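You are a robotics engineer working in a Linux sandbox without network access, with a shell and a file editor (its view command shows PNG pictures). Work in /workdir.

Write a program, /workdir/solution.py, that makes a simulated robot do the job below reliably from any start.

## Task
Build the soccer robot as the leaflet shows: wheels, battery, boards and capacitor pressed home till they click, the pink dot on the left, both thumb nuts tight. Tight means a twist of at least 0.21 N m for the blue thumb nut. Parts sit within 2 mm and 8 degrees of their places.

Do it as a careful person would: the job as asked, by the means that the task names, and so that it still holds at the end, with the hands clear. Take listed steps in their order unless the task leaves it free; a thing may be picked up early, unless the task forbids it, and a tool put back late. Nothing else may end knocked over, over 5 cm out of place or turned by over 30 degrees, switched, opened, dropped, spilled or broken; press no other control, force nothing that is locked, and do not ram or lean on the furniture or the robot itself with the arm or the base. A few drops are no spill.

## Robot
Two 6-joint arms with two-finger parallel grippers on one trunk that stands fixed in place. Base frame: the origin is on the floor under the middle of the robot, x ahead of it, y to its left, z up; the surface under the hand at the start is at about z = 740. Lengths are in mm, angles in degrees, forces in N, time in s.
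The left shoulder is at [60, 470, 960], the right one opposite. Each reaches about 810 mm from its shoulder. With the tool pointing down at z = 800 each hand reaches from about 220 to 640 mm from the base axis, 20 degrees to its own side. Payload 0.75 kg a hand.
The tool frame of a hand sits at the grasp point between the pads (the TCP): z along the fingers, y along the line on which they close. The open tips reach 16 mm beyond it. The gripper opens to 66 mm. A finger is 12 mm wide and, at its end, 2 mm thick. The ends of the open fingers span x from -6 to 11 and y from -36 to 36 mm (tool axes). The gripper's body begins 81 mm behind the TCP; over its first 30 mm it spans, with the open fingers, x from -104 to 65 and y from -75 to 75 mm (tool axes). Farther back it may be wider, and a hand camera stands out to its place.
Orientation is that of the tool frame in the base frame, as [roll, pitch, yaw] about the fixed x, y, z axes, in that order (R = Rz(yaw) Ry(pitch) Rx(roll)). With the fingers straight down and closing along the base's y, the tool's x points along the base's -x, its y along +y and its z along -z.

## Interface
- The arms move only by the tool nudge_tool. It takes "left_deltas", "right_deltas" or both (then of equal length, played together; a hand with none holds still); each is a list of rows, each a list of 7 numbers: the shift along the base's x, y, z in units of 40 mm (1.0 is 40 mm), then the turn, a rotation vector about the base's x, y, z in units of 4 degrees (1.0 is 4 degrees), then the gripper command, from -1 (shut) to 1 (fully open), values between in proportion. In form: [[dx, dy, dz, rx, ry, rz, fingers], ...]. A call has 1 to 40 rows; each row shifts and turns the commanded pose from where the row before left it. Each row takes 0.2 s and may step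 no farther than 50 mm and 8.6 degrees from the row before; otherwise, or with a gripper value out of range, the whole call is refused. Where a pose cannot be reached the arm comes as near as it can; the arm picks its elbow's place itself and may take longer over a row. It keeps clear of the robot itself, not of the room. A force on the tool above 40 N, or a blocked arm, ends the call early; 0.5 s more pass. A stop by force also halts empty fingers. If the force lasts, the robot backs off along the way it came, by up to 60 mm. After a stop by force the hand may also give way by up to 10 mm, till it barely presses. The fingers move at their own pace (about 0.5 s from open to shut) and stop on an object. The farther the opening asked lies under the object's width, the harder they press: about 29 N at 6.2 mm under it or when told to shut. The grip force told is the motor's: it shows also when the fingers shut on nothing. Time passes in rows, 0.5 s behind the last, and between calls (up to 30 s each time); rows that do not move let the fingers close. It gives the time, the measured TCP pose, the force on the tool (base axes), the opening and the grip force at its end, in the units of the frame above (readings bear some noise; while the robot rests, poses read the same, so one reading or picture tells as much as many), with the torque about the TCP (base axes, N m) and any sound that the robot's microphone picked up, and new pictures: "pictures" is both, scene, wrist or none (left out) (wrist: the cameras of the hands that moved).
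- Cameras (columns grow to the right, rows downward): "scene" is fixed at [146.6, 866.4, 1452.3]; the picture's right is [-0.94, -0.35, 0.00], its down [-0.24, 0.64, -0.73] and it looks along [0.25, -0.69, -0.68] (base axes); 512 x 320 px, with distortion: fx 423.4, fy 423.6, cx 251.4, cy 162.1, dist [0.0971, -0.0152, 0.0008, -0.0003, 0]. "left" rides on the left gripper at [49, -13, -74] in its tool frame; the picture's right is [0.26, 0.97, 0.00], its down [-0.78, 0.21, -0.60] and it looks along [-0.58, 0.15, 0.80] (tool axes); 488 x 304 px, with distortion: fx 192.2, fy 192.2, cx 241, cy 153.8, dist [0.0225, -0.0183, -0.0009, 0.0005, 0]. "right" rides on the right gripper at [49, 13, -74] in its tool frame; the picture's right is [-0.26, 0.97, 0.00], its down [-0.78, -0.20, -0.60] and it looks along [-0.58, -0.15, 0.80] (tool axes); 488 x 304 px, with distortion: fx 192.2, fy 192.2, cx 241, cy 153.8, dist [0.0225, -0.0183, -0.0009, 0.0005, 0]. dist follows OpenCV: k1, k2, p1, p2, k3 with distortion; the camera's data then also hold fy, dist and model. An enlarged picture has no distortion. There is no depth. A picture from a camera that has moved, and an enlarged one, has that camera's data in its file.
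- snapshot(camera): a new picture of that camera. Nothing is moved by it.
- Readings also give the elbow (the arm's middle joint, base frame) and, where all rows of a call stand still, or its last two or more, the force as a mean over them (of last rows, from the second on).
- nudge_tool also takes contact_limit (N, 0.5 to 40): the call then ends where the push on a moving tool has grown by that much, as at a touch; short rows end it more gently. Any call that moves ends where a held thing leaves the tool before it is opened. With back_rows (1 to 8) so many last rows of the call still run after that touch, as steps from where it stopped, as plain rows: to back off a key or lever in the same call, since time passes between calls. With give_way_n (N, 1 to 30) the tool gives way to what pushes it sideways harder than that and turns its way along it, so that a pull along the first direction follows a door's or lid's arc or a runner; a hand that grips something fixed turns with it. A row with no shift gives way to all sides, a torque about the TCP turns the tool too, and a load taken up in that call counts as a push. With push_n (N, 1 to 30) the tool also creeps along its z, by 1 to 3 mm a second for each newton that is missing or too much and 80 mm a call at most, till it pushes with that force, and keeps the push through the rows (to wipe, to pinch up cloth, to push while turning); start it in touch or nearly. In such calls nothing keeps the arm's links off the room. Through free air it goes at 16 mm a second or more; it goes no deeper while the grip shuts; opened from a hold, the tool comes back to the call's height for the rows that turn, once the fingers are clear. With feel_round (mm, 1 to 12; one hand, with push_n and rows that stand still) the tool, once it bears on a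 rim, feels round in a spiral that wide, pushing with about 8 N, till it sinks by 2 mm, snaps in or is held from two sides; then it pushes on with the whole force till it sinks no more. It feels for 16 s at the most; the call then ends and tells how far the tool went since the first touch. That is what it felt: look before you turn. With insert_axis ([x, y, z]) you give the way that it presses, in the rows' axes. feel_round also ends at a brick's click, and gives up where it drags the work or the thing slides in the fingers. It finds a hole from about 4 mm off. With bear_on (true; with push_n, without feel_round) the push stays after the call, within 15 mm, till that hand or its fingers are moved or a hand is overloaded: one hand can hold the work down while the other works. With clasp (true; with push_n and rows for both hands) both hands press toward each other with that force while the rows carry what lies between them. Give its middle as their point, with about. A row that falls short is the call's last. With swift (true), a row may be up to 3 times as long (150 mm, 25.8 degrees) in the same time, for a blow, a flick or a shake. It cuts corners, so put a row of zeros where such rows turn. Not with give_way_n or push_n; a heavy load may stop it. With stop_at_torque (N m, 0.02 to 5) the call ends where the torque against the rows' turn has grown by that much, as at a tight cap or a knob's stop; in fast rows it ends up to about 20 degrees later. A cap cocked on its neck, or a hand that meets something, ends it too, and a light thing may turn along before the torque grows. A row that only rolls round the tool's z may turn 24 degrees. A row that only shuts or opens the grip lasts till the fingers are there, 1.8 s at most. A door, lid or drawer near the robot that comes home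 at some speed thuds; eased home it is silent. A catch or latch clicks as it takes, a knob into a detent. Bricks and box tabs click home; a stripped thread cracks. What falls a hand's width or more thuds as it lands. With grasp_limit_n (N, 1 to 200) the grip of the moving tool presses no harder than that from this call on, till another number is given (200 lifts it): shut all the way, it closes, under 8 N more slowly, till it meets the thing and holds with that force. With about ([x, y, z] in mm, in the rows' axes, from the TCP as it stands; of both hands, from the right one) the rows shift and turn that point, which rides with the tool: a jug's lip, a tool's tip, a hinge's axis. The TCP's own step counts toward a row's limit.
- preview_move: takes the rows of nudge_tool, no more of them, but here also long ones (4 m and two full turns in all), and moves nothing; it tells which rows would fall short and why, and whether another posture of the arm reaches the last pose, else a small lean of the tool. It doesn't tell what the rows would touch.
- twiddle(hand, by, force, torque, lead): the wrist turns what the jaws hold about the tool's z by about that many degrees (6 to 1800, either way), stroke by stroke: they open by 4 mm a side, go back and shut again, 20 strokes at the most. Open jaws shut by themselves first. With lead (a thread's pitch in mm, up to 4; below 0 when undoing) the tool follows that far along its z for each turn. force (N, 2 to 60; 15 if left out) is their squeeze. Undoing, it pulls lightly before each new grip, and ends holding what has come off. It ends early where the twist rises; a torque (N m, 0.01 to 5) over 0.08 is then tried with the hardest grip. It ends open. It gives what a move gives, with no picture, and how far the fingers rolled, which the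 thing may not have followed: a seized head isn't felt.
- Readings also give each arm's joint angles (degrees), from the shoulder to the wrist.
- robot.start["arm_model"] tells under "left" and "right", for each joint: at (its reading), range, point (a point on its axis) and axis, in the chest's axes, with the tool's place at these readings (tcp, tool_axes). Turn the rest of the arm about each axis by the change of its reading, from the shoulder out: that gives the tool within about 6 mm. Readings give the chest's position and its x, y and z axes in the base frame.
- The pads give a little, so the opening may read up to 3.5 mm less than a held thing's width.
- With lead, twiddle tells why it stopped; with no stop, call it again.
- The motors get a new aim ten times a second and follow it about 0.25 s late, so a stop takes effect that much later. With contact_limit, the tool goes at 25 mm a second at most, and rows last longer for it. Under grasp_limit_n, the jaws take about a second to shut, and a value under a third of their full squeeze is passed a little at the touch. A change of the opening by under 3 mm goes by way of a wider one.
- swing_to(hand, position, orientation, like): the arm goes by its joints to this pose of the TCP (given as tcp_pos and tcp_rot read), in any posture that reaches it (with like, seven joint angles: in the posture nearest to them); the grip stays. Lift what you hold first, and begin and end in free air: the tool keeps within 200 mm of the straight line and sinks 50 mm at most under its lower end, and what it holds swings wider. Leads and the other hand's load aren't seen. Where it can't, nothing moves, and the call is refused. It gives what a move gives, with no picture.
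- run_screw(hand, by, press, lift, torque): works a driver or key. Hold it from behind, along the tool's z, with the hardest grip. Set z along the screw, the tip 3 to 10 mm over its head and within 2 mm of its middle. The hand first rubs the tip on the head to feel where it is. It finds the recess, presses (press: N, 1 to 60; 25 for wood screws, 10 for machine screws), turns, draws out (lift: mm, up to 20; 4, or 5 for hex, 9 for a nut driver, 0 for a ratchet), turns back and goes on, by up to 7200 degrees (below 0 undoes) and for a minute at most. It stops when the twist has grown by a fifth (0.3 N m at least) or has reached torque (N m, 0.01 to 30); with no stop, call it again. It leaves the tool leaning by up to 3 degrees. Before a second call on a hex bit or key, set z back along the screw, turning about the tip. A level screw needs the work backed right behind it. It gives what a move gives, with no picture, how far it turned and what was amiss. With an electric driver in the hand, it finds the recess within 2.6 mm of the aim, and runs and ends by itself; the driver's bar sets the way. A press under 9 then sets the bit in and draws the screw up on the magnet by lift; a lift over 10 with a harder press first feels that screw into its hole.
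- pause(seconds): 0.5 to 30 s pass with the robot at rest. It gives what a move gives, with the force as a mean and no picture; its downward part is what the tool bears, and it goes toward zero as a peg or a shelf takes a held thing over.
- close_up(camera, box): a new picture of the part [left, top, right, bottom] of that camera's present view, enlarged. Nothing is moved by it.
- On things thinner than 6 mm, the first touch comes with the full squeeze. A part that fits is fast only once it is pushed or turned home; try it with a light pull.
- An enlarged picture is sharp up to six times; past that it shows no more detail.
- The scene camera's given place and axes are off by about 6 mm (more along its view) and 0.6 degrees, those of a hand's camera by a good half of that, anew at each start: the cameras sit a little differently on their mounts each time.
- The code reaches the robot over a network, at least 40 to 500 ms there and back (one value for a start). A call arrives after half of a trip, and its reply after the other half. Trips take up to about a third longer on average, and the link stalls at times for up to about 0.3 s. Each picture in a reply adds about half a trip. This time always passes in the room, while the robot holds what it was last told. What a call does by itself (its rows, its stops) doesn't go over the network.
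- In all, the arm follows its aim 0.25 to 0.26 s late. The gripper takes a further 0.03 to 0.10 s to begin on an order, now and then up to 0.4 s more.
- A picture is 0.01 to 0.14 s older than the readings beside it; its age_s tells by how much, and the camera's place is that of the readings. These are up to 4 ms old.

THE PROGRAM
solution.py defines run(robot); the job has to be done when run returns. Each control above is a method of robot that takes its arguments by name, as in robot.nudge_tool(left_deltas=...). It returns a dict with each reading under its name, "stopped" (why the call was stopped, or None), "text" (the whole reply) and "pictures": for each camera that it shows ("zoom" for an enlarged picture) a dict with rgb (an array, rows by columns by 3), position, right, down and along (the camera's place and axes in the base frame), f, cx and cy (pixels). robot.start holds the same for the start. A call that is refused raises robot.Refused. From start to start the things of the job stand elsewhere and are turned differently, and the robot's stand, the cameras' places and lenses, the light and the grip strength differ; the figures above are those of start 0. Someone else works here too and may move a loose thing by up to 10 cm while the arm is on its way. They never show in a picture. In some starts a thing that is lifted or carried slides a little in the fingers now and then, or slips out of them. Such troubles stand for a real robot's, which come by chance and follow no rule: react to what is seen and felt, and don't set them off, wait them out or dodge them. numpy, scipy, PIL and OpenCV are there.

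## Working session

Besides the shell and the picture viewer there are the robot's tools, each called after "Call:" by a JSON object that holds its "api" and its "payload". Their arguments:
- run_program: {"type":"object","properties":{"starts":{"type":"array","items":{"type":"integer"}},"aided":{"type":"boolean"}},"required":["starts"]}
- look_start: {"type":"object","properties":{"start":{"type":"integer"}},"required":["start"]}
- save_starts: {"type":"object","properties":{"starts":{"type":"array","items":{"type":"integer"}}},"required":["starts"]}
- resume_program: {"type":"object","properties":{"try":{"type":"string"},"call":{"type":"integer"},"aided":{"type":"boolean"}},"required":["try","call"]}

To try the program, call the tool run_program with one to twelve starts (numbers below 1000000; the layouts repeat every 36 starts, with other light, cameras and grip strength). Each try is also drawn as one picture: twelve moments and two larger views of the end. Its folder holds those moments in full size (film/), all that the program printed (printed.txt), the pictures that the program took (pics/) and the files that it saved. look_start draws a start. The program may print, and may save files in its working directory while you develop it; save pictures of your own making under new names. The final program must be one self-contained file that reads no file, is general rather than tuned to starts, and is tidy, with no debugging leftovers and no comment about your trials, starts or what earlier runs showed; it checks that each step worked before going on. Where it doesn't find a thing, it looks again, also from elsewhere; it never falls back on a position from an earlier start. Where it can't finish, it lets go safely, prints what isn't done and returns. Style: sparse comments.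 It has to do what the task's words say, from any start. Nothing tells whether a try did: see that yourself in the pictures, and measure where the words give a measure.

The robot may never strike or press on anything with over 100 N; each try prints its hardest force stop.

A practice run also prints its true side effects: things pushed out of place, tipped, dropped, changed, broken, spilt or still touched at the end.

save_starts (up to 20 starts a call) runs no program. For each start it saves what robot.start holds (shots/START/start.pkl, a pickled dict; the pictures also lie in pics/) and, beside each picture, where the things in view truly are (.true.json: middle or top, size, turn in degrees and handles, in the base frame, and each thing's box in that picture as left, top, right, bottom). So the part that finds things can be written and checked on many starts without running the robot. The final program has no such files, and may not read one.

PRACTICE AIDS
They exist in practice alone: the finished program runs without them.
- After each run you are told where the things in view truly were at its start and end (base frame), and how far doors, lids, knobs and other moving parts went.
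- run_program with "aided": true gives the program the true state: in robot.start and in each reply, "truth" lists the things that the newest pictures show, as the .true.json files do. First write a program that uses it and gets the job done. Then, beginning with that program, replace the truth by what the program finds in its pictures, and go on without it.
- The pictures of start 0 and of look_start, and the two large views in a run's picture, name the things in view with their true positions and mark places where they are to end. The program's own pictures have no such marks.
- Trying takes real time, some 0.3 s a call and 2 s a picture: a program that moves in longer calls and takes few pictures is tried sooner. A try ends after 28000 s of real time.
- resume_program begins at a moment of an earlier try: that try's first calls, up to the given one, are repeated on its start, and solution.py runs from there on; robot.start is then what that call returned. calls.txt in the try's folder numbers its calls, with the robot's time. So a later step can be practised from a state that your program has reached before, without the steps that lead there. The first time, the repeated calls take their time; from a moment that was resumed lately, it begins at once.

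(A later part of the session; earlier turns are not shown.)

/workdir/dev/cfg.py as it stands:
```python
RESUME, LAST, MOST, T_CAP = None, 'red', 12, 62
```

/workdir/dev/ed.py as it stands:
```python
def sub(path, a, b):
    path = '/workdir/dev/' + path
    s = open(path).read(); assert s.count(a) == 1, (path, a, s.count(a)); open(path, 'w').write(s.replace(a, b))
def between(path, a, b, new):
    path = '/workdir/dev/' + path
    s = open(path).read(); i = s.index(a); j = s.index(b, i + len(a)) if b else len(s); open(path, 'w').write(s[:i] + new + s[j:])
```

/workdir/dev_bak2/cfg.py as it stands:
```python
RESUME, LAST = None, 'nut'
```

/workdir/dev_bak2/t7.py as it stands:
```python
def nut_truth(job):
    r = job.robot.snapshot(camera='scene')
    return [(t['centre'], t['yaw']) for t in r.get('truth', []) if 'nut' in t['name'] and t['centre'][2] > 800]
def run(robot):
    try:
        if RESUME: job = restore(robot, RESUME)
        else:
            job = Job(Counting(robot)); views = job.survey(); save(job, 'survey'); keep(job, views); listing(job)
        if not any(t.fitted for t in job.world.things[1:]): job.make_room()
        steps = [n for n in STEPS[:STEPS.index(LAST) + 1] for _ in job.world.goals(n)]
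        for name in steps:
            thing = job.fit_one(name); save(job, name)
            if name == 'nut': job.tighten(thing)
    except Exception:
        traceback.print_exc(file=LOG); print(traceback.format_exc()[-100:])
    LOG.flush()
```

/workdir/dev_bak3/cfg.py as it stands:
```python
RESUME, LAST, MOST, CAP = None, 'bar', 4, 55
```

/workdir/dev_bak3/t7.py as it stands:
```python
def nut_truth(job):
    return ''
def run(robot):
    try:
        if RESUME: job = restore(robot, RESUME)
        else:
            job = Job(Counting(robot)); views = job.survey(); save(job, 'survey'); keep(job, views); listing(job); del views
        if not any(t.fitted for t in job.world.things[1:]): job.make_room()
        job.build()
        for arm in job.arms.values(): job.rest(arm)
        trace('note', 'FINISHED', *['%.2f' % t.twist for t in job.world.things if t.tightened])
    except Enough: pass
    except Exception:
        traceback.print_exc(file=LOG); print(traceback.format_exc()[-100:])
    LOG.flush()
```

```bash
cd /workdir; cat dev/mock.py; sed -n 1095,1160p solution.py; sed -n 1395,1450p solution.py
```

```text
import os, sys, random
os.makedirs('/tmp/mock', exist_ok=True); os.chdir('/tmp/mock')
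exec(compile(open('/workdir/solution.py').read(), 'solution.py', 'exec'))
MOST = 999
run_, call, steps, seed = sys.argv[1], int(sys.argv[2]), int(sys.argv[3]), int(sys.argv[4])
random.seed(seed)
class Mock:
    class Refused(Exception): pass
    def __init__(s):
        s.t = 0; s.start = dict(clock=0, stopped=None, text='')
    def bind(s, job):
        s.job = job; s.T = {k: fk(k, a.cmd) for k, a in job.arms.items()}; s.w = {k: 66. for k in SIDES}; s.q = {k: a.q.copy() for k, a in job.arms.items()}; s.block = 0
    def reply(s, text='', stopped=None):
        s.t += 1; r = dict(clock=s.t, text=text, stopped=stopped)
        for k in SIDES:
            a = s.job.arms[k]; T = fk(k, s.q[k])
            r.update({k + '_tcp_pos': T[:3, 3], k + '_tcp_rot': Rot.from_matrix(T[:3, :3]).as_euler('xyz', degrees=True), k + '_joint angles': np.insert(s.q[k] * SIGNS[k], 2, 0),
                      k + '_grip_width': s.w[k], k + '_force': np.random.randn(3) * 3, k + '_grip_force': 20,
                      k + '_ft_torque': np.array([0, 0, 0.06 + 0.4 * any(t.turned > 2300 and not t.tightened for t in s.job.world.things)])})
        return r
    def nudge_tool(s, left_deltas=None, right_deltas=None, **o):
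        k, rows = ('left', left_deltas) if left_deltas else ('right', right_deltas); a = s.job.arms[k]
        for r in rows: s.T[k] = pose(s.T[k][:3, 3] + 40 * np.array(r[:3]), turn(4 * np.array(r[3:6])) @ s.T[k][:3, :3])
        c = ik(k, s.T[k]); lo, hi = a.band(c); old = s.q[k]
        s.q[k] = np.clip(old, c - hi, c - lo)
        g = rows[-1][6]; text = ''; stopped = None
        s.w[k] = 33 * g + 33 if g > -1 else s.grab - 1.5 if s.grab > 3 else 1.5
        if a.way_out and a.held:
            left = 21 - (a.way_out[1] - apply(a.true(s.q[k]) @ inv(a.hold.grip), a.held.kind.shape.mid)) @ a.way_out[0] + goals_of(a.held.kind.name)[0].stroke
            if left < 8 and random.random() < 0.04: s.block = 14
            if s.block > 0:
                s.block -= 1
                if left < 8: s.q[k] = old
            elif left < 0.5 and a.held.kind.name in CLICKS: text = 'heard: snap'
            if random.random() < 0.015: stopped = 'force'; s.T = {j: fk(j, s.q[j]) for j in SIDES}
        return s.reply(text, stopped)
    def swing_to(s, hand, position, orientation, like):
        s.T[hand] = pose(position, Rot.from_euler('xyz', orientation, degrees=True).as_matrix()); return s.reply()
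    def close_up(s, camera, box):
        a = s.job.arms[camera]; T = inv(pose(a.shift)) @ fk(camera, s.q[camera]) @ a.nominal; k = 488 / (box[2] - box[0])
        return dict(pictures=dict(zoom=dict(rgb=np.full((304, 488, 3), 120, np.uint8), f=a.lens[0] * k, cx=(a.lens[1] - box[0]) * k, cy=(a.lens[2] - box[1]) * k, position=T[:3, 3], right=T[:3, 0], down=T[:3, 1], along=T[:3, 2])))
def locate(view, shape, T, others, slack, hunt, riders=(), spins=(0,), good=0.72):
    return nudged(T, np.random.randn(6) * 0.1, apply(T, shape.mid)), random.choice([.85] * 9 + [.55]), spread([.3] * 6)
m = Mock(); job = restore(m, f'/workdir/runs/{run_}/s{call:04d}.pkl'); m.bind(job); m.grab = 28
for t in job.world.things: t.studied = True
for name in ('take', 'hand_over', 'tighten'):
    def wrap(f, name=name):
        def g(a, b=None):
            m.grab = b.width if b else 28
            return f(a, b) if b else f(a)
        return g
    setattr(job, name, wrap(getattr(job, name)))
for _ in range(steps):
    left = len(job.undone())
    if left: job.persist(job.advance, lambda: len(job.undone()) < left, 20)
print(job.finish()[:3], len(TROUBLES), 'cpu %.0f' % time.process_time())
    over = np.maximum([44 - elbow, 33 - elbow, 34 - pitch, np.abs(roll) - 90, np.abs(spin_) - 135, elbow - 125, lift - 60], 0)
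    return np.where(ok, np.tensordot(1 / np.square([13., 2.5, 14, 60, 30, 15, 6]), over ** 2, 1), np.inf)


def raised(side, q, lift, draw):
    """The first three joint angles with the wrist lifted and drawn toward the shoulder."""
    wrist = chain(side, q)[0][4] - SHOULDER[side]
    wrist += Z * lift - unit(wrist * (1, 1, 0)) * min(draw, np.hypot(*wrist[:2]) - 220)
    wrist[:2] *= min(1, np.sqrt(595 ** 2 - wrist[2] ** 2) / np.hypot(*wrist[:2]))
    return ik(side, pose(SHOULDER[side] + wrist + HAND * Z))[:3]


def back(G, distance):
    return G @ pose((0, 0, -distance))


class Station:
    """The ways in which one hand can take a part where it lies, or put it on its goal."""

    def __init__(self, world, side, thing, goal=None, hold=None, askew=False, stride=1, away=None):
        kind = thing.kind
        self.side, self.goal, self.cache, self.least = side, goal, {}, (1.8 if goal else 1.2) if hold is None else 0.5
        self.grips, self.widths, costs = (kind.grips, kind.widths, kind.costs) if hold is None else (
            hold.grip[None], [hold.width], np.zeros(1))
        T = thing.T if goal is None else goal.T
        changes = [((0,) * 6, 0), *((OFF_GOAL.get(kind.name, ()) if goal else () if kind.round else OFF_PICK) if askew else ())]
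        self.parts = np.vstack([nudged(T, np.array(c, float), apply(T, kind.shape.mid)) @ kind.same[::stride] for c, _ in changes])
        G = self.parts @ self.grips[:, None]
        costs = costs[:, None] + np.repeat([extra for _, extra in changes], len(kind.same[::stride]))
        self.hanging = kind.hanging if hold is None else np.array([hold.width < 5 and kind.hanging.any()])
        costs[self.hanging & (T[2, 2] < 0.9)] = np.inf
        for failed in (h.grip for h in thing.failed if h.side == side):
            costs[(np.abs(self.grips - failed)[:, :3] / (9, .4, .3, 12)).max((1, 2)) < 1] += 5
        way, stroke = thing.exit if goal is None else goal[1:3]
        self.path = [(EYE, 0), (EYE, 20), (EYE, 30 if goal else STANDOFF), (pose(way * stroke / 2), 0), (pose(way * (stroke + (21 if goal else 8))), 0)]
        postures = [ik(side, lift @ back(G, distance)) for lift, distance in self.path[::2]]
        cost = np.max([strain(q) for q in postures], 0) + costs
        cost[np.ptp(postures, axis=0).max(-1) > 70] = np.inf
        along = np.degrees(np.arccos(np.clip(-G[..., :3, 2] @ way, -1, 1)))
        sight = np.degrees(np.arccos(np.clip(G[..., 2, :3] @ (0.55, 0, -0.83), -1, 1)))
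        cost += (along / 45) ** 2 * (1 if goal else 0.5) + (np.maximum(sight - 45, 0) / 30) ** 2
        cost += np.maximum(30 - sight, 0) / 12 * (kind.name == 'capacitor' and goal is not None)
        for width in set(self.widths):
            k = np.equal(self.widths, width)
            low = (G[k][..., 2, :3] @ gripper(side, opened(width)).tips.T).min(-1) + G[k][..., 2, 3] - TABLE
            cost[k] += np.where(low < (1.2 if hold is None else -0.5), np.inf, np.maximum(3 - low, 0) / 2)
        self.rough, self.bound = cost, cost.min(1)
        self.room = lambda: world.near(away or thing, T, goal is None)
        self.margins = (3.5, 0) if askew and goal else (3.5,)

    def crowding(self, g, s, margin):
        hand = gripper(self.side, opened(self.widths[g])) if self.goal is None else gripper(self.side, opened(self.widths[g], 5), 6, margin)
        if callable(self.room):
            self.room = self.room()
        solid, vague, tall = self.room
        gap, doubt, G = 12., 12., self.parts[s] @ self.grips[g]
        for lift, distance in self.path if self.goal else self.path[:3]:
            gap = min(gap, clearance(hand, lift @ back(G, distance), solid))
            if gap < self.least:
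                return np.inf
            doubt = min(doubt, clearance(hand, lift @ back(G, distance), vague))
        doubt = min(doubt, limb_gap(self.side, ik(self.side, G), tall))
        return max(4.5 - gap, 0) * 0.7 + max(5 - doubt, 0) * 1.2

    def best(self, g):
        if g not in self.cache:
            for rest, extra in kind.parkings:
                for yaw in range(0, 1 if kind.round and rest[2, 2] > 0.9 else 360, 20):
                    if floor + extra >= min(limit, best.cost):
                        break
                    parked = Thing(kind, spin(Z, yaw, spot) @ rest)
                    goal = Goal(parked.T, Z, 10, False)
                    again = Station(world, side, parked, stride=stride, away=thing)
                    onward = min((direct(again, p, min(limit, best.cost) - extra) for p in ends), key=lambda h: h.cost).cost + extra
                    if np.isfinite(onward):
                        first = direct(source, Station(world, source.side, thing, goal, hold, stride=stride), min(limit, best.cost) - onward)
                        if first.cost + onward < best.cost:
                            best = Way(first.cost + onward, thing, first, goal, None)
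    return best


def choose(world, things, goals, hold=None, parking=True):
    """The best next move for one of these parts, or for the one in the hand."""
    best, kind = NO_WAY, things[0].kind
    for askew in (False, True):
        sources = {t: [InHand(hold)] if hold else [Station(world, s, t, askew=askew) for s in SIDES] for t in things}
        places = [Station(world, s, things[0], goal, None, askew) for goal in goals for s in SIDES]
        for t in things:
            for source in sources[t]:
                for place in [Station(world, hold.side, t, goal, hold, askew) for goal in goals] if hold else places:
                    first = direct(source, place, best.cost) if place.side == source.side else NO_HOLD
                    if first.cost < best.cost:
                        best = Way(first.cost, t, first, place.goal, None)
        for t in sorted(things, key=lambda t: min(s.bound.min() for s in sources[t])):
            for source in sources[t] if parking and best.cost > 8 else ():
                best = min(best, by_table(world, t, source, places, hold, best.cost), key=lambda w: w.cost)
            if best.cost > 8:
                starts, ends = by_cost(sources[t]), by_cost(places)
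                cost, giver, taker = handover(world, kind, starts, ends, best.cost)
                if askew and min(cost, best.cost) > 25:
                    cost, giver, taker = min((cost, giver, taker), two_handovers(world, kind, starts, ends), key=lambda w: w[0])
                if cost < best.cost:
                    best = Way(cost, t, giver, None, taker)
            if np.isfinite(best.cost):
                break
        if best.cost < 15:
            break
    return best


def finished(world, *names):
    """The world as it will be with the parts of these kinds in their places."""
    future = copy(world)
    future.things = world.things + [Thing(KINDS[name], goal.T) for name in names for goal in world.goals(name)]
    return future


def aside(world, thing):
    """The best way to set a part down where it is clear of the growing robot."""
    future = finished(world, 'motor', 'wheel', 'deck')
    places = [Station(world, s, thing, goal) for goal in world.goals(thing.kind.name) for s in SIDES]
    ways = (by_table(future, thing, Station(world, s, thing, askew=True), places, None, np.inf) for s in SIDES)
```

```bash
cd /workdir; sed -n 1125p solution.py; grep -n "costs" dev/parts.py; cd dev; cat > x.py <<'E'
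from ed import *
sub('plan.py', "costs = costs[:, None] + np.repeat([extra for _, extra in changes], len(kind.same[::stride]))", "costs = costs[:, None] + np.repeat([float(extra) for _, extra in changes], len(kind.same[::stride]))")
E
python3 x.py; cd ..; CAP=62 MOST=12 ./go red; (time ./py dev/mock.py 044_start78 404 8 1 2>&1 | tail -8) & (ls runs/ | tail -15; ls runs/045_start21*/*.pkl | head -50) ; wait
```

```text
        costs[self.hanging & (T[2, 2] < 0.9)] = np.inf
229:        self.grips, self.widths, self.costs = (np.array([g[k] for g in grips]) for k in range(3))
044_start86
044_start88
044_start89
044_start91
045_start20
045_start21
045_start22
045_start23
045_start24
045_start25
045_start26
045_start27
045_start28
045_start29
045_start30
runs/045_start21/f001.pkl
runs/045_start21/f002.pkl
runs/045_start21/f003.pkl
runs/045_start21/f004.pkl
runs/045_start21/f005.pkl
runs/045_start21/f006.pkl
runs/045_start21/f007.pkl
runs/045_start21/f008.pkl
runs/045_start21/f009.pkl
runs/045_start21/f010.pkl
runs/045_start21/f011.pkl
runs/045_start21/f012.pkl
runs/045_start21/f013.pkl
runs/045_start21/f014.pkl
runs/045_start21/f015.pkl
runs/045_start21/f016.pkl
runs/045_start21/f017.pkl
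runs/045_start21/f018.pkl
runs/045_start21/f019.pkl
runs/045_start21/f020.pkl
runs/045_start21/f021.pkl
runs/045_start21/f022.pkl
runs/045_start21/f023.pkl
runs/045_start21/f024.pkl
runs/045_start21/f025.pkl
runs/045_start21/f026.pkl
runs/045_start21/f027.pkl
runs/045_start21/f028.pkl
runs/045_start21/f029.pkl
runs/045_start21/f030.pkl
runs/045_start21/f031.pkl
runs/045_start21/f032.pkl
runs/045_start21/f033.pkl
runs/045_start21/f034.pkl
runs/045_start21/f035.pkl
runs/045_start21/f036.pkl
runs/045_start21/f037.pkl
runs/045_start21/f038.pkl
runs/045_start21/f039.pkl
runs/045_start21/f040.pkl
runs/045_start21/f041.pkl
runs/045_start21/f042.pkl
runs/045_start21/f043.pkl
runs/045_start21/f044.pkl
runs/045_start21/f045.pkl
runs/045_start21/f046.pkl
runs/045_start21/f047.pkl
runs/045_start21/f048.pkl
runs/045_start21/f049.pkl
runs/045_start21/f050.pkl
['fit the spacer', 'fit the spacer', 'fit the bar'] 6 cpu 46
real	0m46.289s
user	0m45.779s
sys	0m0.391s
```

```bash
cd /workdir; ls runs/045_start21/s*.pkl | xargs -n1 basename | tr '\n' ' '; echo; ls runs/045_start23/s*.pkl | xargs -n1 basename | tr '\n' ' '; echo;  ls runs/045_start20/s*.pkl | xargs -n1 basename | tr '\n' ' '
```

```text
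s0121.pkl s0198.pkl s0246.pkl s0297.pkl s0356.pkl s0411.pkl s0442.pkl s0495.pkl s0553.pkl s0601.pkl s0657.pkl s0702.pkl s0761.pkl s0806.pkl s0853.pkl s0903.pkl s0952.pkl s0986.pkl s1108.pkl s1290.pkl s1402.pkl s1558.pkl 
s0122.pkl s0158.pkl s0210.pkl s0263.pkl s0312.pkl 
s0121.pkl s0178.pkl s0235.pkl s0282.pkl s0340.pkl s0400.pkl s0437.pkl s0474.pkl s0533.pkl s0608.pkl s0682.pkl s0713.pkl s0763.pkl s0804.pkl s0846.pkl s0901.pkl s0952.pkl s1062.pkl 
```

```bash
cd /workdir; (timeout 200 ./py dev/mock.py 045_start23 122 10 2 2>&1 | tail -8 > /tmp/m1.txt) & (timeout 200 ./py dev/mock.py 045_start20 952 6 3 2>&1 | tail -8 > /tmp/m2.txt) ; wait; cat /tmp/m1.txt /tmp/m2.txt
```

```text
['fit the battery', 'fit the capacitor', 'fit the blue'] 2 cpu 77
[] 2 cpu 12
```

```bash
cd /workdir; cat dev/job.py
```

```text
# ---------------------------------------------------------------- the work

# Places (x, y, z), yaw and tilt of the left hand from which its camera takes in the table; the last four are spares.
OVERVIEWS = ((330, 530, 1070, -90, 0), (330, 460, 1070, -120, -20), (555, 390, 1070, -120, -20), (555, 530, 1070, -90, -10),
             (465, 180, 1020, 30, -20), (330, 180, 1070, -30, -10), (375, 250, 1070, -90, -20),
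             (510, 250, 1070, 60, 12), (240, 180, 1070, 0, 12), (300, 330, 1000, -30, 0), (450, 400, 1000, 0, 0))
CLICKS = ('wheel', 'battery', 'capacitor', 'blue', 'red')
LANDMARKS = ('motor', 'deck', 'solenoid', 'battery', 'bar')
# Twists (N m) on a thumb nut: one that shows that it is down, the least that is asked, and one that leaves no doubt.
SEATED, TIGHT, FIRM = 0.13, 0.21, 0.33
# How a part may have moved between the pads: its swing and its shifts along the tool's x and z.
SLIPS = [(a, 0, 0) for a in (0, 10, -10, 22, -22, 38, -38)] + [(0, x, 0) for x in (11, -11, 22, -22)] + [(0, 0, 10), (0, 0, 20)]
# The angle by which a nut surely runs free once it is on its rod.
FREE_RUN = 1980
# How far short of its seat a part that does not click may be let go.
LET_GO = {'solenoid': 4, 'motor': 9, 'deck': 12, 'spacer': 45, 'bar': 10, 'nut': 6}


class Lost(Trouble):
    """The part is not in the hand, or not where it was."""


class Missing(Trouble):
    """Trying again cannot help."""


class Shifted(Trouble):
    """The chassis is not where it was."""


def overview_pose(side, spot):
    x, y, z, yaw, tilt = spot
    k = 1 if side == 'left' else -1
    return pose((x, k * y, z), turn(Z * k * yaw) @ turn(-Y * tilt) @ DOWN)


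def box_round(thing, T=None, margin=0.):
    shape = thing.kind.shape
    corners = np.array(np.meshgrid(*np.c_[shape.lo - margin, shape.hi + margin])).reshape(3, -1).T
    return apply(thing.T if T is None else T, corners)


def in_place(thing, T, doubt):
    off = misfit(thing.kind, thing.T, T)
    return np.linalg.norm(off[:3] * (1, 1, 0.3 if thing.kind.name == 'nut' else 1)) < 1.3 + 0.7 * doubt and np.linalg.norm(off[3:]) < 4 + 2 * doubt


def bias(view, p):
    """Covariance of what no fit can tell: edges that lie a little off the model's put a thing nearer or farther."""
    sight = np.r_[p - view.T[:3, 3], 0, 0, 0]
    return spread([0.25] * 6) + np.outer(sight, sight) / 110 ** 2


class Job:
    def __init__(self, robot):
        self.robot, self.world, self.searches, self.just_found = robot, World(), [], False
        self.troubles = Trouble, robot.Refused, ValueError
        self.arms = {side: Arm(robot, side) for side in SIDES}
        for side in SIDES:
            self.arms[side].partner = self.arms[OTHER[side]]

    # ---- moving

    def route(self, arm, goal):
        """Joint readings that lead to the goal clear of everything, lifted as far as that takes."""
        world, side, other = self.world, arm.side, arm.partner
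        points = np.vstack(world.around(SHOULDER[side], 1100, world.carried))
        tall = thin(points[points[:, 2] > TABLE + 60], 20)
        borne = apply(other.T @ inv(other.hold.grip), other.held.kind.points) if other.held else points[:0]
        points = thin(np.vstack([points, borne, apply(other.T, gripper(other.side, 66).points)]), 7)
        bodies = [(gripper(side, opened(max(arm.width, 33 * arm.grip + 33), 1)), EYE)]
        if arm.held:
            bodies.append((arm.held.kind.bounds, inv(arm.hold.grip)))

        def room(q):
            T = fk(side, q + arm.offsets)
            near = points[np.abs(points - T[:3, 3]).max(1) < 270]
            gaps = [min(clearance(shape, T @ H, near), apply(T @ H, shape.tips)[:, 2].min() - TABLE) for shape, H in bodies]
            return min(*gaps, limb_gap(side, q, tall), arms_gap(side, q + arm.offsets, other.side, other.q + other.offsets) / 3)

        ends = np.array([arm.q, goal])
        apart = np.abs(np.diff(ends, axis=0)[0]) @ (8, 8, 5, 3, 3, 1.2)
        s = (1 - np.cos(np.linspace(0, np.pi, int(apart / 45) + 4)))[:, None] / 2
        floor = np.minimum(10, np.minimum(room(arm.q) - 1 + s * apart / 12, room(goal) - 1 + (1 - s) * apart / 12))[:, 0]
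        best = -np.inf, None
        for lift, draw in ((0, 0), (30, 0), (70, 0), (120, 30), (180, 80), (120, 150), (250, 150)):
            path = ends[0] + s * (ends[1] - ends[0])
            if lift:
                u = np.linspace(0, 1, len(s))
                for k in range(1, len(s) - 1):
                    path[k, :3] = raised(side, path[k], *np.multiply((lift, draw), min(1, 3.5 * u[k], 3.5 - 3.5 * u[k])))
            gap = min(room(q) - f for q, f in zip(path[1:-1], floor[1:-1]))
            best = max(best, (gap, path), key=lambda b: b[0])
            if gap >= 0:
                break
        trace('route', side, best[0], lift, len(s))
        if best[0] < -6:
            raise Trouble('no free way for the %s arm' % side)
        return best[1][1:]

    def travel(self, arm, G):
        q = arm.aim(G)
        if np.isnan(q).any():
            raise Trouble('a pose is out of reach')
        if arm.adrift:
            arm.anchor()
        arm.follow(self.route(arm, q))
        self.check(arm)
        if np.linalg.norm(arm.miss(G) / (9, 9, 9, 1.3, 1.3, 1.3)) > 1:
            trace('note', 'anchoring', arm.miss(G))
            arm.anchor()
            arm.follow([q])
            self.check(arm)

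    def check(self, arm):
        stopped, thing = arm.reply['stopped'], arm.held
        if arm.way_out and 'snap' in arm.heard:
            return
        if thing and (arm.width < max(arm.hold.width - 9, 0.4 * arm.hold.width - 1.5) or 'left the tool' in str(stopped) and arm.width < 0.4 * arm.hold.width):
            self.drop(arm)
        if stopped:
            raise Trouble('the %s arm was stopped: %s' % (arm.side, stopped))

    def drop(self, arm):
        trace('note', 'dropped at width', arm.width)
        thing, arm.held = arm.held, None
        self.world.lose(thing, arm.T[:3, 3])
        raise Lost('the %s slipped out' % thing.kind.name)

    def rest(self, arm):
        k = 1 if arm.side == 'left' else -1
        if k * arm.T[1, 3] < 420 or arm.T[2, 3] < 930:
            self.travel(arm, pose((380, 470 * k, 980), DOWN))

    # ---- seeing

    def scenery(self, view, *without):
        things = [(t.kind.shape, t.T) for t in self.world.things if t not in without and t is not self.world.carried]
        for arm in self.arms.values():
            things.append((fingers_shape(round(arm.width, 1)), view.tool if arm is view.arm else arm.T))
            if arm is not view.arm:
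                things.append((palm(arm.side), arm.T))
            if arm.held and arm.held not in without:
                things.append((arm.held.kind.shape, arm.T @ inv(arm.hold.grip)))
        eye, ahead = view.T[:3, 3], view.rays(view.size / 2)
        cone = np.arctan(np.linalg.norm(view.size) / 2 / view.f)
        return [(shape, T) for shape, T in things for to in [apply(T, shape.mid) - eye]
                if np.arccos(unit(to) @ ahead) < cone + np.arcsin(min(1, shape.radius / np.linalg.norm(to)))]

    def find(self, view, thing, slack, hunt, T=None, fix=EYE):
        """Like locate, for a part that is looked for at T, with the rest of the scene moved by fix."""
        T = thing.T if T is None else T
        others = [(shape, U if U is view.tool else fix @ U) for shape, U in self.scenery(view, thing)]
        found, share, cov = locate(view, thing.kind.shape, T, others, slack, hunt, spins=(0, 7.5, -7.5) if thing.kind.name == 'wheel' else (0,))
        trace('find', view, [(thing.kind.shape, found)], others, share, found, T, cov)
        return found, share, cov

    def sight(self, view, fix=EYE, *without):
        """The correction that lays the assembly as it is known on the one in this picture, or None, and its covariance."""
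        chassis = self.world.chassis
        riders = [t for t in self.world.things if t.fitted and t.kind.name in LANDMARKS and t not in without]
        others = [(shape, U if U is view.tool else fix @ U) for shape, U in self.scenery(view, chassis, *riders)]
        T, share, cov = locate(view, chassis.kind.shape, fix @ chassis.T, others, (2, 2, 2, .6, .6, .8), 9,
                               [(t.kind.shape, inv(chassis.T) @ t.T) for t in riders])
        trace('sight', view, [(t.kind.shape, T @ inv(chassis.T) @ t.T) for t in (chassis, *riders)], others, share, T, chassis.T, cov)
        return T @ inv(chassis.T) if share > 0.6 else None, cov

    def grope(self, arm, view, tool, fix=EYE, doubt=0):
        """Look for the held part where the hand at tool should have it. It may have swung or slid between the pads.
        The capacitor shows few edges, so till something has jolted it the way in which it was gripped counts for more."""
        thing, T, pads = arm.held, tool @ inv(arm.hold.grip), apply(tool, (PAD, 0, TIP - 4))
        lever = carried(np.eye(3), apply(T, thing.kind.shape.mid) - pads)
        faint = thing.kind.name == 'capacitor'
        play = (1.5, .4, 1.5, 1, 4, 1) if not faint else (.8, .3, .7, .7, 3, .7) if arm.jolted else (.5, .3, .3, .4, 1, .4)
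        slack = lever @ spread(play, tool) @ lever.T + spread((0, 0, 0, 0, 0, faint * (1 + arm.jolted)), T) + doubt
        best, top = (T, 0.35, slack), 0.42
        for swung, across, along in SLIPS:
            start = nudged(T, np.r_[tool[:3, :3] @ (across, 0, along), swung * tool[:3, 1]], pads)
            found = self.find(view, thing, slack, 8, start, fix)
            score = found[1] - abs(swung) / 200 - np.hypot(across, along) / 110 - (0.13 if faint else 0.05) * any((swung, across, along))
            if score > top:
                best, top = found, score
            if best[1] > 0.6:
                break
        return best

    def feel(self, arm, view, fix=EYE):
        """Measure how the part sits in the hand. Gives the covariance of that."""
        T, share, cov = self.grope(arm, view, view.tool, fix)
        arm.hold, arm.jolted = arm.hold._replace(grip=inv(T) @ view.tool), False
        if share < 0.4 and arm.width < 1:
            self.drop(arm)
        return cov

    def viewpoints(self, point, tilts, distance):
        """Arm, tool pose and direction of view for the easy poses from which a free hand sees this point."""
        points = thin(np.vstack(self.world.around(point, 500)), 8)
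        for arm in (a for a in self.arms.values() if not a.held):
            for yaw, tilt, roll in np.array(np.meshgrid(range(-120, 121, 20), tilts, (0, 60, -60))).reshape(3, -1).T:
                G = self.view_pose(arm, point, yaw, tilt, roll, distance)
                q, eye = ik(arm.side, G), (G @ arm.camera)[:3, 3]
                if strain(q) < 4 and G[2, 3] > TABLE + 60 and clearance(gripper(arm.side, 66), G, points) > 11 and limb_gap(arm.side, q, points) > 15:
                    way, along = unit(point - eye), (point - points) @ unit(point - eye)
                    blocked = ((np.linalg.norm(np.cross(points - point, way), axis=1) < 14) & (along > 35)).sum()
                    yield strain(q) / 3 + abs(roll) / 90 + min(blocked, 12) / 3, arm, G, way

    def glances(self, point, radius, tilts, distance, count):
        """Close pictures of a place from directions as different as can be had."""
        options, ways = list(self.viewpoints(point, tilts, distance)), []
        while options and len(ways) < count:
            _, arm, G, way = min(options, key=lambda o: o[0] + 6 * max([o[3] @ w for w in ways], default=0))
            options = [o for o in options if o[3] @ way < 0.94]
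            try:
                self.rest(arm.partner)
                arm.grip = 1.
                self.travel(arm, G)
            except Lost:
                raise
            except Trouble:
                continue
            ways.append(way)
            arm.send([arm.cmd])
            yield arm.look(point + radius * np.vstack([np.eye(3), -np.eye(3)]))

    def study(self, thing):
        """Take a closer look at a part whose pose is in doubt."""
        world, name = self.world, thing.kind.name
        views = list(self.glances(thing.centre, thing.kind.shape.radius + 14, (30, 45, 60), 230, 4 if name == 'capacitor' else 3))
        others = [t for t in world.things if t is not thing]
        T, share, _ = confirm(views, others, thing.kind, thing.T, (4, 4, 3, 3, 3, 5))
        found = detect(views, others, name, 1, thing.centre[2] > TABLE + 42, most=10) + [Thing(thing.kind, *settled(thing.kind, T), share)]
        found = max((t for t in found if np.linalg.norm(t.centre - thing.centre) < 30), key=lambda t: t.surety)
        trace('note', 'studied', name, len(views), '%.2f %.2f' % (share, found.surety), misfit(found.kind, thing.T, found.T))
        if found.surety > 0.5:
            thing.T, thing.slack = found.T, found.slack
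        if name == 'capacitor':
            thing.T, thing.slack = keyed(views, others, thing.T), (*thing.slack[:5], 1 if thing.T[2, 2] > 0.9 else 4)
        thing.studied = True
        if found.surety <= 0.5 and len(views) > 1:
            world.lose(thing, thing.centre)
            world.doubted[name] = [thing] if found.surety > 0.3 else []
            raise Lost('the %s is not where it was' % name)

    def search(self, name):
        """Look for missing parts of a kind, first round where one was last known. A doubtful sighting counts only if there is no other."""
        world, views, doubted = self.world, [], self.world.doubted.pop(name, [])
        near = np.r_[world.last_seen.get(name, world.chassis.centre)[:2], TABLE]

        def remoteness(option):
            p = apply(inv(overview_pose(*option) @ self.arms[option[0]].camera), near)
            return np.linalg.norm(p) + 500 * np.linalg.norm(np.maximum(np.abs(p[:2] / max(p[2], 1) - (0, -0.5)) - (0.9, 0.15), 0))
        for side, spot in sorted(((side, spot) for side in SIDES for spot in OVERVIEWS), key=remoteness):
            views.append(self.overview(side, spot))
            found = detect(views[-8:], world.things + doubted, name, world.missing(name), True, views[-2:], 12) if len(views) > 1 else []
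            found = [t for t in found if t.surety > 0.7 - 0.025 * len(views)]
            if found:
                trace('note', 'refound', name, len(views), *[(t.centre, round(t.surety, 2), t.T[2, :3]) for t in found])
                world.things += found
                taken = cKDTree(np.vstack([apply(t.T, t.kind.points) for t in found]))
                world.clutter = world.clutter[taken.query(world.clutter)[0] > 10]
                return
        world.things += doubted

    def relocate(self):
        """Find the chassis anew, with all that is on it."""
        world, chassis = self.world, self.world.chassis
        built = [t for t in world.things if t.fitted]
        for arm in self.arms.values():
            self.rest(arm)
        for view in self.glances(chassis.centre, 125, (20, 35), 290, 3):
            riders = [(t.kind.shape, inv(chassis.T) @ t.T) for t in built if t.kind.name in LANDMARKS]
< truncated lines 274-634 >
...--- getting on

    def back_off(self, arm):
        """Open the fingers and draw them away from whatever is between them."""
        arm.relax()
        arm.fingers(opened(max(arm.width, 33 * arm.grip + 25), 8), grasp_limit_n=200)
        arm.line(back(arm.T, 35), pace=8, free=False)
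        arm.grip = 1.
        arm.line(pose(Z * 20) @ back(arm.T, 10), free=False)

    def recover(self, trouble):
        """Bring the hands back into free air after a step has failed."""
        trace('note', 'TROUBLE', trouble)
        for arm in sorted(self.arms.values(), key=lambda a: a.held is not None):
            try:
                if arm.held and arm.way_out:
                    self.withdraw(arm)
                elif not arm.held and (arm.grip < 1 or arm.reply['stopped']):
                    self.back_off(arm)
            except Trouble:
                arm.anchor()
            arm.way_out = None
        if isinstance(trouble, Shifted):
            self.relocate()

    def next_way(self, name):
        world = self.world
        arm = next((a for a in self.arms.values() if a.held), None)
        if arm:
            way = choose(world, [arm.held], world.goals(name), arm.hold) if arm.held.kind.name == name else NO_WAY
            return way if way.thing else set_down(world, arm.held, arm.hold)
        if not world.loose(name) and self.searches.count(name) < 5:
            self.searches.append(name)
            self.search(name)
        if not world.loose(name):
            raise Missing('the %s is nowhere to be seen' % name)
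        for thing in world.loose(name):
            if not thing.studied and (name in SOCKETS or thing.surety < 0.62):
                self.study(thing)
        way = choose(world, world.loose(name), world.goals(name))
        if way.thing:
            return way
        wanted = np.array([t.centre for t in world.loose(name)] + [g.T[:3, 3] for g in world.goals(name)])
        for thing in sorted((t for t in world.things if not t.fitted), key=lambda t: np.linalg.norm(wanted - t.centre, axis=1).min())[:4]:
            cleared = copy(world)
            cleared.things = [t for t in world.things if t is not thing or t.kind.name == name]
            way = aside(world, thing) if thing in cleared.things or choose(cleared, world.loose(name), world.goals(name)).thing else NO_WAY
            if way.thing:
                return way
        raise Missing('there is no way to fit the %s' % name)

    def carry_out(self, way):
        trace('note', 'WAY', way.thing.kind.name, way.hold.side, way.cost, way.goal and way.goal.final, way.taker and way.taker.side, way.hold.grip[:3, 2:].T.ravel())
        arm = self.arms[way.hold.side]
        if not arm.held:
            self.take(way.thing, way.hold)
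            if way.goal and not way.goal.final:
                self.put(arm, way.goal)
        elif way.taker:
            self.hand_over(arm, way.taker)
        else:
            self.put(arm, way.goal)

    def persist(self, step, done, tries):
        """Repeat a step, recovering from what goes wrong in it, till it is done."""
        trouble = Trouble('it takes too many tries')
        for _ in range(tries):
            try:
                if done():
                    return
                step()
            except Missing:
                raise
            except self.troubles as error:
                trouble = error
                with suppress(*self.troubles):
                    self.recover(error)
        if not done():
            raise trouble

    def advance(self):
        """Make one move toward the first step of the leaflet that is not done."""
        slack = [t for t in self.world.things if t.fitted and t.kind.name == 'nut' and not t.tightened]
        if slack and not self.world.carried:
            return self.tighten(slack[0])
        self.carry_out(self.next_way(next(name for name in STEPS if self.world.goals(name))))

    def undone(self):
        """What is still to be done, one entry for each part."""
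        todo = ['fit the ' + name for name in STEPS for _ in (self.world.goals if self.world.chassis else goals_of)(name)]
        return todo + ['tighten the nut'] * (len(RODS) - sum(t.tightened for t in self.world.things))

    def build(self):
        while self.undone():
            left = len(self.undone())
            self.persist(self.advance, lambda: len(self.undone()) < left, 20)
            trace('step', self)

    def make_room(self):
        """Set aside the parts that the growing robot would run into or hem in."""
        world, todo = self.world, hemmed_in(self.world)
        trace('note', 'HEMMED', *[(t.kind.name, t.centre) for t in todo])

        def step():
            if world.carried:
                return self.put_away()
            thing = todo.pop()
            way = aside(world, thing) if thing in world.things else NO_WAY
            if way.thing:
                self.carry_out(way)
        self.persist(step, lambda: not todo and not world.carried, 4 + len(todo))

    # ---- tightening

    def close_on(self, arm, nut, start, fix):
        """Look how high the nut stands and bring the open fingers round it. Gives its frame for this arm, and the new fix."""
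        view = arm.look(box_round(nut, margin=40))
        fix = next(f for f in (self.sight(view, fix, nut)[0], fix) if f is not None)
        T, share, _ = self.find(view, nut, (1, 1, 2, .3, .3, .1), 4, fix @ nut.T, fix)
        if share < 0.4:
            T = fix @ nut.T
        nut.T = nut.T @ pose(Z * apply(inv(fix @ nut.T), T[:3, 3]))
        base = pose(T[:3, 3], nut.T[:3, :3])
        arm.settle(base @ start, 1.5, tries=1)
        if np.linalg.norm(arm.miss(base @ start)[:3]) > 3:
            trace('note', 'anchoring', arm.miss(base @ start))
            arm.anchor()
            arm.settle(base @ start, 1.5, tries=2)
        return base, fix

    def wring(self, arm, base, start, span, idle):
        """Turn on in short steps. Gives the angle turned, the greatest twist and whether the pads rode over the nut's corners."""
        angle, widths, twists, slipped = 0, [arm.width], [0], False
        while angle < span and max(twists) < FIRM and arm.width > widths[0] - 1.6:
            angle += 7.5 if twists[-1] < SEATED else 3.75
            arm.follow([arm.aim(base @ spin(Z, -angle) @ start)], free=False)
            self.check(arm)
            twists.append(arm.reply[arm.side + '_ft_torque'][2] - idle)
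            widths.append(arm.width)
            if max(twists) > SEATED and (arm.width > min(widths) + 0.5 or arm.width < widths[0] - 1.3):
                span, slipped = min(span, angle + 30), True
        trace('note', 'wrung', angle, np.ptp(widths), slipped, arm.reply[arm.side + '_grip_force'], (100 * np.array(twists)).round().astype(int))
        return angle, max(twists), slipped

    def tighten(self, nut):
        """Run the nut down its rod, stroke by stroke, and turn on till it holds against a good twist."""
        side, start, span = turning_stroke(self.world, nut)
        arm, fix, heights, idle, resisted = self.arms[side], EYE, [], [0.06], 0
        trace('note', 'stroke', side, span, start[:3, 2])
        self.rest(arm.partner)
        arm.grip = opened(28, 10) / 33 - 1
        self.travel(arm, pose(Z * 25) @ nut.T @ start)
        arm.line(nut.T @ start, pace=6)
        while resisted < (3 if nut.twist > TIGHT + 0.05 else 6):
            base, fix = self.close_on(arm, nut, start, fix)
            heights.append(apply(inv(self.world.chassis.T), nut.T[:3, 3])[2] - NUT_SEAT)
            if len(heights) > 70 or not resisted and len(heights) * span > 1400 and heights[-1] > heights[-int(1400 / span)] - 1.2:
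                nut.fitted, nut.exit = heights[-1] < 3, (Z, 24)
                raise Trouble('the nut does not run down its thread')
            trace('note', 'before', arm.miss(base @ start))
            near = heights[-1] < 0.7 or nut.turned + span > FREE_RUN
            arm.fingers(0, grasp_limit_n=200 if near else 15)
            if abs(arm.width - 26.3) > 2.5:
                self.back_off(arm)
                self.verify(nut, Goal(nut.T, Z, 10), [arm], False)
                raise Trouble('the nut is not in the grip')
            nut.turned += span
            if near:
                angle, twist, slipped = self.wring(arm, base, start, span, np.median(idle))
                nut.twist, resisted = max(nut.twist, twist), resisted + (1.5 if twist >= FIRM else slipped)
            else:
                angle = span
                arm.follow([arm.aim(base @ spin(Z, -a, -Z * a / 360) @ start) for a in np.arange(7.5, span + 1, 7.5)], free=False)
                nut.turned += FREE_RUN * bool(arm.reply['stopped'])
                self.check(arm)
                idle.append(np.clip(arm.reply[side + '_ft_torque'][2], 0.03, 0.2))
            trace('note', 'turned', '%.2f' % heights[-1], arm.force, arm.reply[side + '_ft_torque'], arm.width)
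            arm.fingers(opened(28, 10), grasp_limit_n=200)
            arm.follow([arm.aim(base @ spin(Z, -a, -Z * angle / 360) @ start) for a in np.linspace(angle, 0, int(angle / 8) + 2)[1:]])
            self.check(arm)
        nut.tightened = True
        self.back_off(arm)

    # ---- getting to know the arms

    def view_pose(self, arm, point, yaw, tilt, roll, distance):
        """A tool pose that shows the point in the part of the picture that the fingers leave free."""
        out = point - SHOULDER[arm.side]
        R = turn(Z * (np.degrees(np.arctan2(out[1], out[0])) + yaw)) @ turn(-Y * tilt) @ DOWN @ turn(Z * roll)
        return pose(point - R @ apply(arm.camera, unit((0, -0.5, 1)) * distance), R)

    def overview(self, side, spot):
        arm = self.arms[side]
        self.rest(arm.partner)
        arm.grip = 1.
        self.travel(arm, overview_pose(side, spot))
        arm.send([arm.cmd])
        if arm.mount is arm.nominal:
            view = View(self.robot.close_up(camera=side, box=[120, 60, 360, 210])['pictures']['zoom'], arm.nominal)
            view.on_table = False
            T, share, cov = fit([view], fingers_shape(arm.width), EYE, slack=(5, 5, 5, .35, .35, .35), reach=8)
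            trace('mount', view, [(fingers_shape(arm.width), T)], [], share, T, EYE, cov)
            if share > 0.6:
                arm.mount = inv(T) @ arm.nominal
        return arm.panorama()

    def gauge(self, view, sights, guess, rough):
        """Add this sight of the chassis to those by which the arms' errors are known."""
        chassis, arm = self.world.chassis, view.arm
        others = [(fingers_shape(round(view.width, 1)), arm.place(view).tool)]
        T, share, cov = chassis.T, 0, None
        for a in (0, 6, -6, 12, -12) if rough else (0,):
            start = nudged(chassis.T, np.r_[0, 0, 0, 0, 0, a], chassis.centre)
            T, share, cov = max((T, share, cov), fit([view], chassis.kind.shape, start, others, (20, 20, 20, 4, 4, 4), 8, 45), key=lambda f: f[1])
            if share > 0.7:
                break
        trace('calib', view, [(chassis.kind.shape, T)], others, share, T, chassis.T, spread((9,) * 6) if cov is None else cov)
        if share > 0.55:
            sights.append((arm, view.q, inv(view.T) @ T, cov))
            chassis.T = calibrate(list(self.arms.values()), sights, chassis.T, guess)

    def calibrate(self, views, first):
        chassis, sights = self.world.chassis, []
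        guess = chassis.T = pose((*chassis.T[:2, 3], TABLE + PLATE), turn(Z * rotvec(chassis.T)[2]))
        self.gauge(first, sights, guess, True)
        for arm in sorted(self.arms.values(), key=lambda a: a is not first.arm):
            self.rest(arm.partner)
            for wish in ((0, 20, 0), (30, 40, 0), (0, 55, 30), (-30, 40, 0), (0, 25, -100), (0, 30, 140)):
                poses = (self.view_pose(arm, chassis.centre, wish[0] * f, wish[1] + more, wish[2], 270) for more in (0, 10, 20, 30) for f in (1, 0.6))
                G = next((G for G in poses if strain(ik(arm.side, G)) < 6), None)
                if G is not None:
                    self.travel(arm, G)
                    arm.send([arm.cmd])
                    rough = sum(s[0] is arm for s in sights) < 2
                    self.gauge(arm.look(box_round(chassis, margin=25 if rough else 0)), sights, guess, rough)
            if sum(s[0] is arm for s in sights) < 2:
                raise Trouble('the %s camera does not make out the chassis' % arm.side)
        for view in views:
            if view is not first and tinted(view.arm.place(view), box_round(chassis), 'finger').sum() < 3:
                self.gauge(view, sights, guess, False)
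        for view in views:
            view.arm.place(view)

    def survey(self):
        """Look the table over, learn the arms' errors from the chassis and find the parts."""
        world, views = self.world, []
        world.chassis, world.things = None, []
        for spots in (OVERVIEWS[:7], OVERVIEWS[7:]):
            views += [self.overview(side, spot) for side in SIDES for spot in spots]
            if world.chassis is None:
                first, T = spot_chassis(views)
                if first is None:
                    continue
                world.chassis = Thing(KINDS['chassis'], T)
                world.things, world.chassis.fitted = [world.chassis], True
                self.calibrate(views, first)
                world.meeting_point = np.array([50 + 0.6 * world.chassis.T[0, 3], 0, 950.])
            world.things = [world.chassis]
            for name, (count, *_) in MARKS.items():
                world.things += detect(views, world.things, name, count)
            world.clutter, world.bare = carve(views, world.things)
            if not any(world.missing(name) for name in MARKS) and min(t.surety for t in world.things) > 0.57:
                break
        if world.chassis is None:
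            raise Trouble('the chassis is nowhere to be seen')
        trace('surveyed', self, views)

    # ---- the whole job

    def work(self):
        self.persist(self.survey, lambda: len(self.world.bare) > 0, 3)
        self.make_room()
        self.build()

    def put_away(self):
        """Set down whatever a hand still holds."""
        for arm in self.arms.values():
            if arm.held:
                self.carry_out(set_down(self.world, arm.held, arm.hold))

    def finish(self):
        """Empty the hands and take them clear. Gives what is not done."""
        with suppress(*self.troubles):
            self.persist(self.put_away, lambda: not self.world.carried, 4)
        for arm in 2 * list(self.arms.values()):
            with suppress(*self.troubles):
                self.rest(arm)
        return self.undone() + ['tighten the nut further' for t in self.world.things if t.tightened and t.twist < TIGHT]


def run(robot):
    job = Job(robot)
    try:
        job.work()
    except Exception as error:
        print('Stopped:', error)
    left = job.finish()
    print('Not done: ' + ', '.join(left) if left else 'The soccer robot is built.')
```

```bash
cd /workdir; rm -f /tmp/crash_*; CAP=66 MOST=12 ./go red; cat dev/cfg.py; cat dev/t7.py; free -m; df -h /workdir | tail -1
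```

```text
RESUME, LAST, MOST, T_CAP = None, 'red', 12, 66
def nut_truth(job):
    return ''
def run(robot):
    job = restore(robot, RESUME) if RESUME else Job(Counting(robot))
    try:
        if not RESUME: job.work()
        else:
            if not any(t.fitted for t in job.world.things[1:]): job.make_room()
            job.build()
    except Enough: LOG.flush(); return
    except Exception as e:
        traceback.print_exc(file=LOG); print(traceback.format_exc()[-100:])
        if not isinstance(e, Trouble):
            with suppress(OSError): open('/tmp/crash_%d' % time.time_ns(), 'w').close()
    with suppress(Enough):
        left = job.finish(); print(left, 'troubles', len(TROUBLES))
        trace('note', 'FINISHED', left, *['%.2f' % t.twist for t in job.world.things if t.tightened])
    LOG.flush()
               total        used        free      shared  buff/cache   available
Mem:            3984         343        3378          13         522        3640
Swap:              0           0           0
/dev/vda        252G  6.5G   75G   8% /
```

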